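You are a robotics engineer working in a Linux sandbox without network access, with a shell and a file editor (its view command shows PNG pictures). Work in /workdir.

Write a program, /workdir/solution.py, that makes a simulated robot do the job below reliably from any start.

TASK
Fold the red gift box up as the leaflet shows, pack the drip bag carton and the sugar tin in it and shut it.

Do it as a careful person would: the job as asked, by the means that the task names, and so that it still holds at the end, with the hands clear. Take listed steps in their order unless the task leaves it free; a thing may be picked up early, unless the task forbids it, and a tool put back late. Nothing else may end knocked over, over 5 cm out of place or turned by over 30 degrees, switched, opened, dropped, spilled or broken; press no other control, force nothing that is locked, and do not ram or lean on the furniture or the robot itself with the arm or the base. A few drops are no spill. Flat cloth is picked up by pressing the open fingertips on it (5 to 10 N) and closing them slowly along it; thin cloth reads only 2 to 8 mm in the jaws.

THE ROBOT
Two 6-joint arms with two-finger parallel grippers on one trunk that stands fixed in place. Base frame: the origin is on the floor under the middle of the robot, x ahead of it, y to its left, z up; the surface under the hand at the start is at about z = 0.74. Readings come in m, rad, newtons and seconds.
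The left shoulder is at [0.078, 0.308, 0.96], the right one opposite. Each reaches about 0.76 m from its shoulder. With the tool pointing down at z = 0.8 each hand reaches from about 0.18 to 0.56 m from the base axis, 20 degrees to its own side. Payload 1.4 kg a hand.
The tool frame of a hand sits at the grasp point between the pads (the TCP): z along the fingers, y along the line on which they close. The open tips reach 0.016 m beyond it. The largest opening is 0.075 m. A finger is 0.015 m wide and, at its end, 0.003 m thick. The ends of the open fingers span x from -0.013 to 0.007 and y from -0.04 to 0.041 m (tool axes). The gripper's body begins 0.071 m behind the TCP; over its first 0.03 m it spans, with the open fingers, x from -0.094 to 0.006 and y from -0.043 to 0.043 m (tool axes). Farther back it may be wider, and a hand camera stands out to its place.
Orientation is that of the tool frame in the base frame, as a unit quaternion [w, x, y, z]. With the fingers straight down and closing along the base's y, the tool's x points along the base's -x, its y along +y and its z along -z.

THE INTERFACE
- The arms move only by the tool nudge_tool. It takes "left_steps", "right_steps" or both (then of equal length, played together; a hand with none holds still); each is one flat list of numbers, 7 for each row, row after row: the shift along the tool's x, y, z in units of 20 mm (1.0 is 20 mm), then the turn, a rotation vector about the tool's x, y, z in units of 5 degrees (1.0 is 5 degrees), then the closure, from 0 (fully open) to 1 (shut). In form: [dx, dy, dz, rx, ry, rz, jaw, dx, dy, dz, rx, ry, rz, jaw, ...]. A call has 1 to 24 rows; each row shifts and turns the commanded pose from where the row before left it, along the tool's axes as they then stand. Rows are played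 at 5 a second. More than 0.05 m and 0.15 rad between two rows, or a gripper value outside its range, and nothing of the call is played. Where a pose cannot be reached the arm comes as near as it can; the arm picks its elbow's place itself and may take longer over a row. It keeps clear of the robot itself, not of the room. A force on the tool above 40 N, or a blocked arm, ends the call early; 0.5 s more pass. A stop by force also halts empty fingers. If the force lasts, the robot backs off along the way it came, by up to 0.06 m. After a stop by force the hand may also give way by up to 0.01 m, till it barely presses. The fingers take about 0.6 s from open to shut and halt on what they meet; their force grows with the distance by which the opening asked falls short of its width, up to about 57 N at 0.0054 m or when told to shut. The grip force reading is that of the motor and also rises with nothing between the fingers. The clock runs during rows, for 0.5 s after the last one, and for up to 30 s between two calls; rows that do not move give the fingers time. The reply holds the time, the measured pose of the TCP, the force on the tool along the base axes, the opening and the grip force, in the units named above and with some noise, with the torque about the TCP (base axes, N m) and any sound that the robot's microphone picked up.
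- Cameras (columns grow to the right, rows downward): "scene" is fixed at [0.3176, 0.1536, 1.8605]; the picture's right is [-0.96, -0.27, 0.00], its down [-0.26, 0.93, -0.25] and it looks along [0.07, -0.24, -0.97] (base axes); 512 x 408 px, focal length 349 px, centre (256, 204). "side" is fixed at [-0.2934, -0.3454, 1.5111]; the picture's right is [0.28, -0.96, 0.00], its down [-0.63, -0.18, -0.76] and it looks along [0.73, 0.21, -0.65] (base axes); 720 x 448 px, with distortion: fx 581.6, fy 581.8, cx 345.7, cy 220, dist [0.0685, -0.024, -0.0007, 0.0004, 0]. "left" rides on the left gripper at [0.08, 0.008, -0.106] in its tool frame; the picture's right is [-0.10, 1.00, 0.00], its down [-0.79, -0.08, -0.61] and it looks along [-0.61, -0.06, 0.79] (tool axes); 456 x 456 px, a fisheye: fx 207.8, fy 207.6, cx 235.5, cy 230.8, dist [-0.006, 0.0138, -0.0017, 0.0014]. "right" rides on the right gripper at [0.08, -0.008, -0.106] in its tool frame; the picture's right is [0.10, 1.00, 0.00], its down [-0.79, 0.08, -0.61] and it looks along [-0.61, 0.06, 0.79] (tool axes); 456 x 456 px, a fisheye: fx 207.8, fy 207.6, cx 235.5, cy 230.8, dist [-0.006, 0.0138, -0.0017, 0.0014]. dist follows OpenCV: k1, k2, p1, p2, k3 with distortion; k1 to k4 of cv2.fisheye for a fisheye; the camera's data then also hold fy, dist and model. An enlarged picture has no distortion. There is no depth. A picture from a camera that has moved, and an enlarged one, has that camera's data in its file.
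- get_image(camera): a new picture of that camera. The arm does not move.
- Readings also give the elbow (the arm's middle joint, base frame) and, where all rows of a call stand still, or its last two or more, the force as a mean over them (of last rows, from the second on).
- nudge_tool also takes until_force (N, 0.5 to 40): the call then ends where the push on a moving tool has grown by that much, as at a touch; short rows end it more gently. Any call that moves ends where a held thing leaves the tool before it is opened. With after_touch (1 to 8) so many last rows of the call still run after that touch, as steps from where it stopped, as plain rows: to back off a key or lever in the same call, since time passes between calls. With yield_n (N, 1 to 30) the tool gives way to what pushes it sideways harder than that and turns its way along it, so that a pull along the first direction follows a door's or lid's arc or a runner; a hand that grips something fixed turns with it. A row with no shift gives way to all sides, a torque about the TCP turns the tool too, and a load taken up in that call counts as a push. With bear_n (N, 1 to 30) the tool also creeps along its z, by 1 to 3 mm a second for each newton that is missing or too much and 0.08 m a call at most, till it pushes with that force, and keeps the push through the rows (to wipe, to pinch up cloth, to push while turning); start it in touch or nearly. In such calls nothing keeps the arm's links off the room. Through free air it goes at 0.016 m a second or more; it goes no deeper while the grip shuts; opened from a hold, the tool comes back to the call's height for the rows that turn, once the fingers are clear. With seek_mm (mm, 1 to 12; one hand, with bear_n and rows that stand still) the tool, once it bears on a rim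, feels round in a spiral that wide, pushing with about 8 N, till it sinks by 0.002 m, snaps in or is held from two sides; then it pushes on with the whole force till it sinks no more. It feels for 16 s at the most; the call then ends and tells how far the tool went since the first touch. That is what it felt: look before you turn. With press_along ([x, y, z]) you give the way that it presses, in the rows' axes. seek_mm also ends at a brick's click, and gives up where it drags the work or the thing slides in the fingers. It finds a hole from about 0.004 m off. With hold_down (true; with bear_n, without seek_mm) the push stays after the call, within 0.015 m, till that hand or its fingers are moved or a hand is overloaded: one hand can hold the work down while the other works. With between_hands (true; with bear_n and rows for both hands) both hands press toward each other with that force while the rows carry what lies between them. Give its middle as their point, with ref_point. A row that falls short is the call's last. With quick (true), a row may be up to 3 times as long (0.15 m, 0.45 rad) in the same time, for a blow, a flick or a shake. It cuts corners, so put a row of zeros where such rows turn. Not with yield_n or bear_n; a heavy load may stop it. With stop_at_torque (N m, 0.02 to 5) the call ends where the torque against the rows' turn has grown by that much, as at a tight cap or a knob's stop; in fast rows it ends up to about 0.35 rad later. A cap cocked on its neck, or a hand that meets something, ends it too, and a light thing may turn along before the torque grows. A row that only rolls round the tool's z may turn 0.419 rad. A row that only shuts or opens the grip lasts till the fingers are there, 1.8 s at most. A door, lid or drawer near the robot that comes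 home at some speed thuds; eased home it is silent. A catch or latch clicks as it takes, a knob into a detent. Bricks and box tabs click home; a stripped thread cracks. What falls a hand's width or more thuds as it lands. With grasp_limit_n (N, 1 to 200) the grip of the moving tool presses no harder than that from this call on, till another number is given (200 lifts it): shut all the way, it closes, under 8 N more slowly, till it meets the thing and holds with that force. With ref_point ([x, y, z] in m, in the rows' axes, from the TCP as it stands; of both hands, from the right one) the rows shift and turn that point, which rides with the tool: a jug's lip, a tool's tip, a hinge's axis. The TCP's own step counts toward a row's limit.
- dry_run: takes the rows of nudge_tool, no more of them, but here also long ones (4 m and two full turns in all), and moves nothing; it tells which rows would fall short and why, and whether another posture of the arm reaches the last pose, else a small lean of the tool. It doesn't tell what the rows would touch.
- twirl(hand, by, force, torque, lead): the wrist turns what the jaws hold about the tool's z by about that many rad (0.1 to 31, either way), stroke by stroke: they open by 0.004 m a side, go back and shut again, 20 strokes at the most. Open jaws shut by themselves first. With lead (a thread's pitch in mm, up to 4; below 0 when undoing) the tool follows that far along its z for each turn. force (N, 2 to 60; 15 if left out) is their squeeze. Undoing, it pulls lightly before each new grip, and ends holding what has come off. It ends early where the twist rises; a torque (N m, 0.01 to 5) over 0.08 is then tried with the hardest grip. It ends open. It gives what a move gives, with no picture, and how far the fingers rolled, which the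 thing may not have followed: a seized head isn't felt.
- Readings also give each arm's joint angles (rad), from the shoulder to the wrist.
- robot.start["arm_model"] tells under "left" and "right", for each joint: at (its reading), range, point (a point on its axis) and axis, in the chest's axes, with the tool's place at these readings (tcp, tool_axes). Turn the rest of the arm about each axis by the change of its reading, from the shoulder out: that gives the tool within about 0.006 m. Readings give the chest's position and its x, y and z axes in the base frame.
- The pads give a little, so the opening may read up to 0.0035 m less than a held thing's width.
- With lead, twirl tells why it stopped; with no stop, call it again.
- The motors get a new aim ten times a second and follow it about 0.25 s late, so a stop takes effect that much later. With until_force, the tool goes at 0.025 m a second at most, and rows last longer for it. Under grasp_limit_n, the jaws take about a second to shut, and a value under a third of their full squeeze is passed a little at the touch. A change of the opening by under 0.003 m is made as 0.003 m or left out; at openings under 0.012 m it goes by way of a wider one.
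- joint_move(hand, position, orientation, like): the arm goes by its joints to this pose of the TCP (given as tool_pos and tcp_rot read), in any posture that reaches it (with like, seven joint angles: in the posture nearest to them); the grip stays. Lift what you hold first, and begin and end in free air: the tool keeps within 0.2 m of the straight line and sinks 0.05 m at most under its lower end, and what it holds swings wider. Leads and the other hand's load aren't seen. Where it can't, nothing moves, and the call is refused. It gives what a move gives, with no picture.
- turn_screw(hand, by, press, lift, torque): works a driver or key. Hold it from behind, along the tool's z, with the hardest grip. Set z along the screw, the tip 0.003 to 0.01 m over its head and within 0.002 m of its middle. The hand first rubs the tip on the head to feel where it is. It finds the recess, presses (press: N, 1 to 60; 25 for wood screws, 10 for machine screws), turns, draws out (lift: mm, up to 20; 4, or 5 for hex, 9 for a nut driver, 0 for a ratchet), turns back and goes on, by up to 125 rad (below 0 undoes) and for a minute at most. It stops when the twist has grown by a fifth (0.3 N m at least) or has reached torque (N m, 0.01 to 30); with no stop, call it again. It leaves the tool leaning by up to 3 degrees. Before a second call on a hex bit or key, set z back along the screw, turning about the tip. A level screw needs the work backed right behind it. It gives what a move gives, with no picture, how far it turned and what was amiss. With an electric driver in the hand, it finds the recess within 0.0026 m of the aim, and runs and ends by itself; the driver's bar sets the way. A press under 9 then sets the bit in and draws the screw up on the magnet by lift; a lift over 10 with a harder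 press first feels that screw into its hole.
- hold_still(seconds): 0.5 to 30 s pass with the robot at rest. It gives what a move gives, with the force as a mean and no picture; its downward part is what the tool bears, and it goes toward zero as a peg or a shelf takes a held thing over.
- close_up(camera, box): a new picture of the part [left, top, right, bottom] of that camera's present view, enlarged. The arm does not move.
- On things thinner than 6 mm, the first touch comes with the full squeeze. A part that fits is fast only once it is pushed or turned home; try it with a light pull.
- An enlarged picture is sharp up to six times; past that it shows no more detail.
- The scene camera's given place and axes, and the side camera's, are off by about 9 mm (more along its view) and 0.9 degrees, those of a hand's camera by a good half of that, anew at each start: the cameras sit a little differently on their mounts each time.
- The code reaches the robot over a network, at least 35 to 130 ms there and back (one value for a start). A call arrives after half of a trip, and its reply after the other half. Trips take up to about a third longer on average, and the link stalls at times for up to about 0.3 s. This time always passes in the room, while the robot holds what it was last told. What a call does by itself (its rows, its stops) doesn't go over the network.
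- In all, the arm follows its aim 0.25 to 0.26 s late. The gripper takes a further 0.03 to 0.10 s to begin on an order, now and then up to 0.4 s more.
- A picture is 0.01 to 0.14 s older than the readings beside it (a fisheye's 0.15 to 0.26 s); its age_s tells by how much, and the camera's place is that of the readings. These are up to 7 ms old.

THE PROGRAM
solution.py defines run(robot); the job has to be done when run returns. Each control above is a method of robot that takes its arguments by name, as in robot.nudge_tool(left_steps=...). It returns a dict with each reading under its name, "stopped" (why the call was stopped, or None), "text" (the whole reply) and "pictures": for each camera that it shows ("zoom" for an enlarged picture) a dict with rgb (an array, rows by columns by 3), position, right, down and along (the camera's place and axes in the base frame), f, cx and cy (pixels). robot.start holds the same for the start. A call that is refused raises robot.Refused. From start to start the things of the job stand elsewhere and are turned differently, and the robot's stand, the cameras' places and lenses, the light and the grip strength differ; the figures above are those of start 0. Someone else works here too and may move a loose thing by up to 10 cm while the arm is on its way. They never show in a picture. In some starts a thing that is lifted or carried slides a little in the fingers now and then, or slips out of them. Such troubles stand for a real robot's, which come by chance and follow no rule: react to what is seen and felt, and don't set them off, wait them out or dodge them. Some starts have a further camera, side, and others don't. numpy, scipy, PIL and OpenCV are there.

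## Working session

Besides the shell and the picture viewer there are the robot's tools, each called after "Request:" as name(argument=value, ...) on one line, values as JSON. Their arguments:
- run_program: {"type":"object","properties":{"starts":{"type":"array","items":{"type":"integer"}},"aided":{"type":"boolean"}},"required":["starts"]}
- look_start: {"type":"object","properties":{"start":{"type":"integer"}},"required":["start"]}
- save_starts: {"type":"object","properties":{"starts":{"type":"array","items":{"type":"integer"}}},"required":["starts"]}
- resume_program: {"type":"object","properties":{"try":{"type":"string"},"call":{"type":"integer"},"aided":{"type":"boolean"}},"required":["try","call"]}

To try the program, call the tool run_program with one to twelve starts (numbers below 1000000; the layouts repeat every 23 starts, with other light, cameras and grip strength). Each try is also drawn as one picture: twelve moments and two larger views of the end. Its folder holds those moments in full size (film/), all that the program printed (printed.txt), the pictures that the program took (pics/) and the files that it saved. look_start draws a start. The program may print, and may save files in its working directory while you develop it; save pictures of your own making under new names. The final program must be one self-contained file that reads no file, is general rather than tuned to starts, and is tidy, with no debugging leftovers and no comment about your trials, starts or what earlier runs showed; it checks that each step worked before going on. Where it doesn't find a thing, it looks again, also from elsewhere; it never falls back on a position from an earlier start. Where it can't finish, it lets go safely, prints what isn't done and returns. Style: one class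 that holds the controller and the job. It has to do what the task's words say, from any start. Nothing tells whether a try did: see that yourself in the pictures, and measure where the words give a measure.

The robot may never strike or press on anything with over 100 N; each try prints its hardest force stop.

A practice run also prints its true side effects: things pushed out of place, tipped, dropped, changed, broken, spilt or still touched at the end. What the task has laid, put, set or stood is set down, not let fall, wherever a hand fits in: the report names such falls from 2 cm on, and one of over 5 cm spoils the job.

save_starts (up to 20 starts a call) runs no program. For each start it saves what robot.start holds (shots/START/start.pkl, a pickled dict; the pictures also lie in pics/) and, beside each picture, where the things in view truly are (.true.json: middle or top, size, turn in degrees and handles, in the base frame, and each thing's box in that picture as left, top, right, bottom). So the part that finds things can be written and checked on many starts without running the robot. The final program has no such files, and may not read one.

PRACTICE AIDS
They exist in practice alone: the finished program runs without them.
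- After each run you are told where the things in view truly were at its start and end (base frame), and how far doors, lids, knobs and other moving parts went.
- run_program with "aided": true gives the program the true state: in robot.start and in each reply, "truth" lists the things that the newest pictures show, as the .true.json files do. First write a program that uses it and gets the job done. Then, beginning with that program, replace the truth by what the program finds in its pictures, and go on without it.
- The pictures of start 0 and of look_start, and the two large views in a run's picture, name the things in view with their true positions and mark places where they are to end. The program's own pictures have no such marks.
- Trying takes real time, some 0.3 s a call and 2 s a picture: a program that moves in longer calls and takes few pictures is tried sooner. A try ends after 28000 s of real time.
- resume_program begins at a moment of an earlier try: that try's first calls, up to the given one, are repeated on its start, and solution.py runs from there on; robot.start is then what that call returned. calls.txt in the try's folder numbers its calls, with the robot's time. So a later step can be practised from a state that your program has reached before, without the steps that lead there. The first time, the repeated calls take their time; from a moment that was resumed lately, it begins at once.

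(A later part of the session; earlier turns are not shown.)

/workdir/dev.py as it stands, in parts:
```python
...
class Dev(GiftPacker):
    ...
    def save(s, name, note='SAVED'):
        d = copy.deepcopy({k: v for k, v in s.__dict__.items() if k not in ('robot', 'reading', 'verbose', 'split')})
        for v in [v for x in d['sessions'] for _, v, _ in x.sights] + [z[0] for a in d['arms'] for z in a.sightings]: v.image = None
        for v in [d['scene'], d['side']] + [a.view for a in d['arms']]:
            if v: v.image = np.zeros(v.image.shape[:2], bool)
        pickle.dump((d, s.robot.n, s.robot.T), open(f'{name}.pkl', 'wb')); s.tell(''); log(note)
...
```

```bash
cd /workdir && cmp solution.py old/solution_121.py && echo same && python3 -m py_compile solution.py && wc -l solution.py && ls -d runs/126_* && ls runs/126_* | head -30
```

```text
same
1832 solution.py
runs/126_start253
runs/126_start254
runs/126_start255
runs/126_start256
runs/126_start257
runs/126_start258
runs/126_start259
runs/126_start260
runs/126_start261
runs/126_start262
runs/126_start263
runs/126_start253:
calls.txt
film
film.png
pics
printed.txt
solution.py

runs/126_start254:
calls.txt
film
film.png
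pics
printed.txt
solution.py

runs/126_start255:
calls.txt
film
film.png
pics
printed.txt
solution.py

runs/126_start256:
calls.txt
film
film.png
pics
printed.txt
```

```bash
cd /workdir && python3 - <<'E'
import glob
from PIL import Image, ImageDraw
ds=sorted(glob.glob('runs/126_*'))
W=400
M=Image.new('RGB',(W*4,W*3),'white')
for i,d in enumerate(ds):
    fs=sorted(glob.glob(d+'/pics/*zoom.png'))
    im=Image.open(fs[-1]).convert('RGB'); im.thumbnail((W,W))
    ImageDraw.Draw(im).text((4,4),d[-3:],fill='yellow')
    M.paste(im,(W*(i%4),W*(i//4)))
M.save('/tmp/end126.png')
E
for d in runs/125_* runs/126_*; do cmp -s $d/solution.py solution.py && s=same || s=DIFF; echo "$d $s: $(tail -n 2 $d/printed.txt | tr '\n' '|' | cut -c1-200)"; done
```

```text
runs/125_start241 same: The box is folded, packed and shut.|
runs/125_start242 same: The box is folded, packed and shut.|
runs/125_start243 same: The box is folded, packed and shut.|
runs/125_start244 same: The box is folded, packed and shut.|
runs/125_start245 same: The box is folded, packed and shut.|
runs/125_start246 same: The box is folded, packed and shut.|
runs/125_start247 same: The box is folded, packed and shut.|
runs/125_start248 same: putting the drip bag carton aside: the drip bag carton has moved|The box is folded, packed and shut.|
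runs/125_start249 same: The box is folded, packed and shut.|
runs/125_start250 same: The box is folded, packed and shut.|
runs/125_start251 same: The box is folded, packed and shut.|
runs/125_start252 same: The box is folded, packed and shut.|
runs/126_start253 same: The box is folded, packed and shut.|
runs/126_start254 same: The box is folded, packed and shut.|
runs/126_start255 same: folding the left side: out of reach, approached as far as the arm can: row 3 (row 3: the arm would meet the robot's body; short by 0.006 m and 0.017 rad)|The box is folded, packed and shut.|
runs/126_start256 same: raising the front wall: the fingers did not shut on one panel|The box is folded, packed and shut.|
runs/126_start257 same: The box is folded, packed and shut.|
runs/126_start258 same: The box is folded, packed and shut.|
runs/126_start259 same: The box is folded, packed and shut.|
runs/126_start260 same: packing the drip bag carton: a finger has landed on the drip bag carton|The box is folded, packed and shut.|
runs/126_start261 same: The box is folded, packed and shut.|
runs/126_start262 same: The box is folded, packed and shut.|
runs/126_start263 same: The box is folded, packed and shut.|
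```

View /tmp/end126.png

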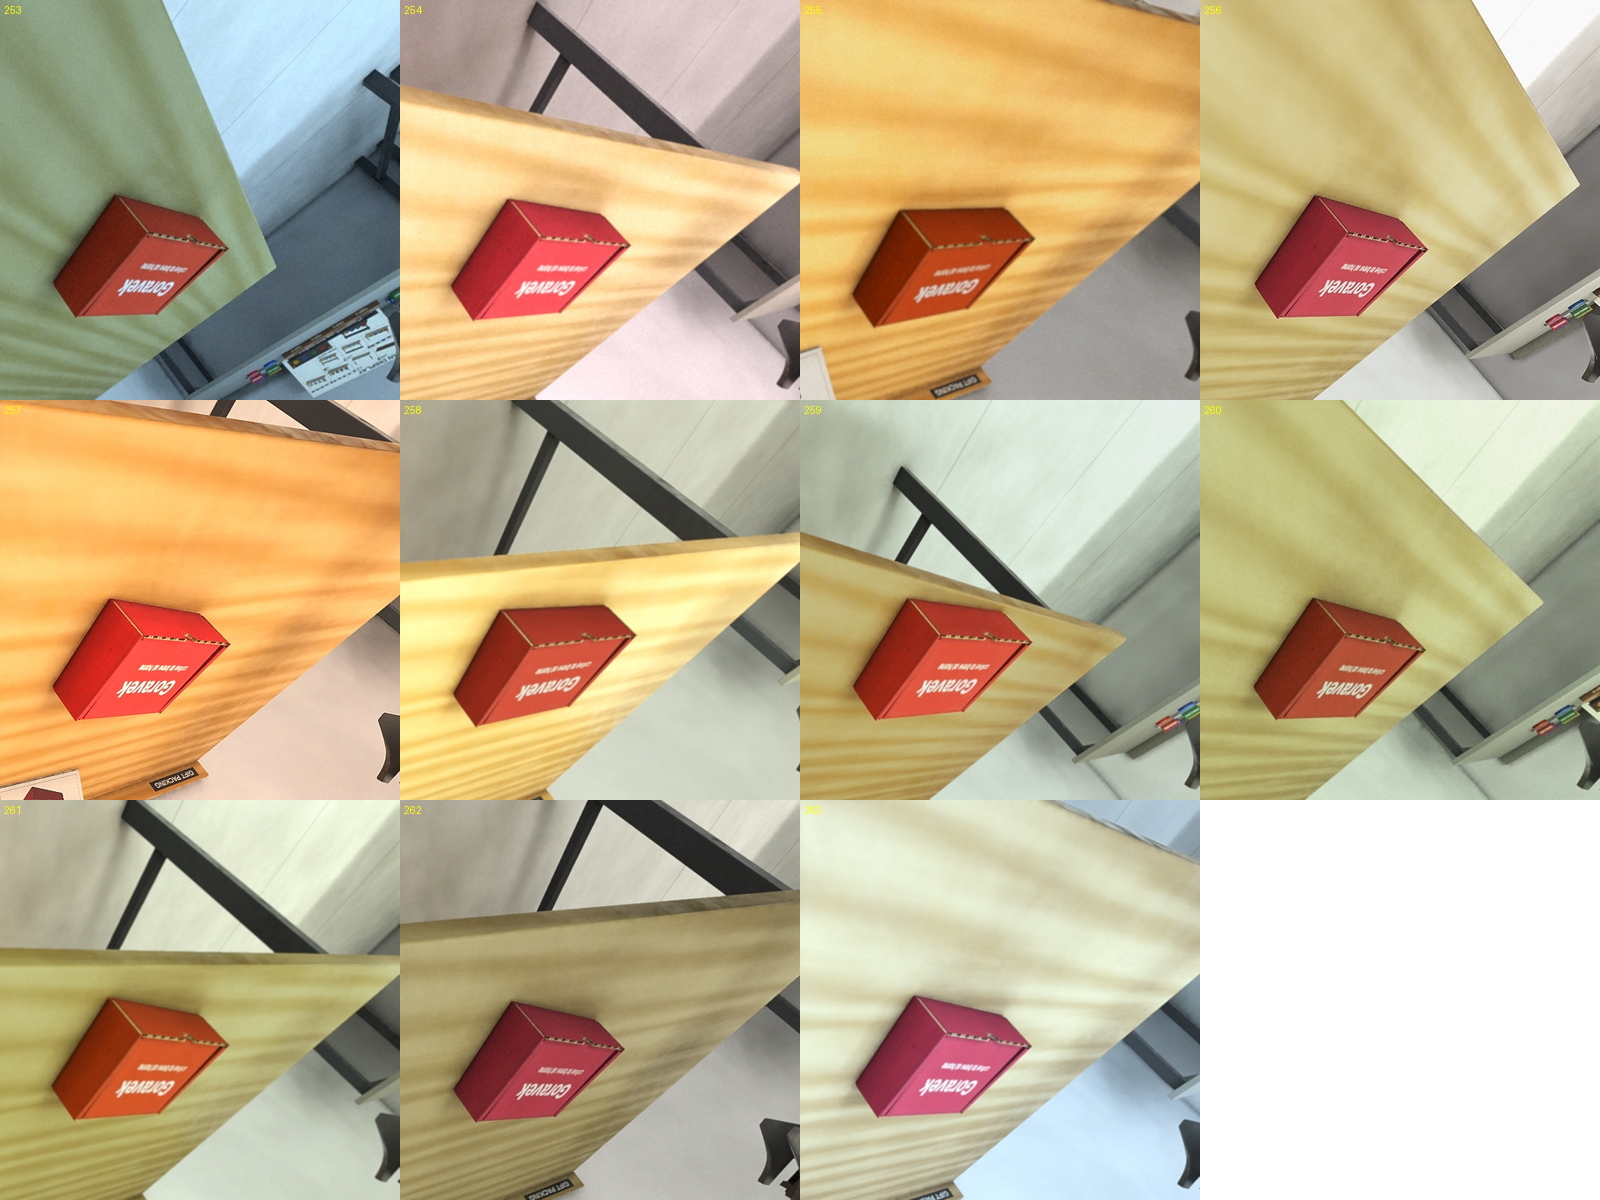

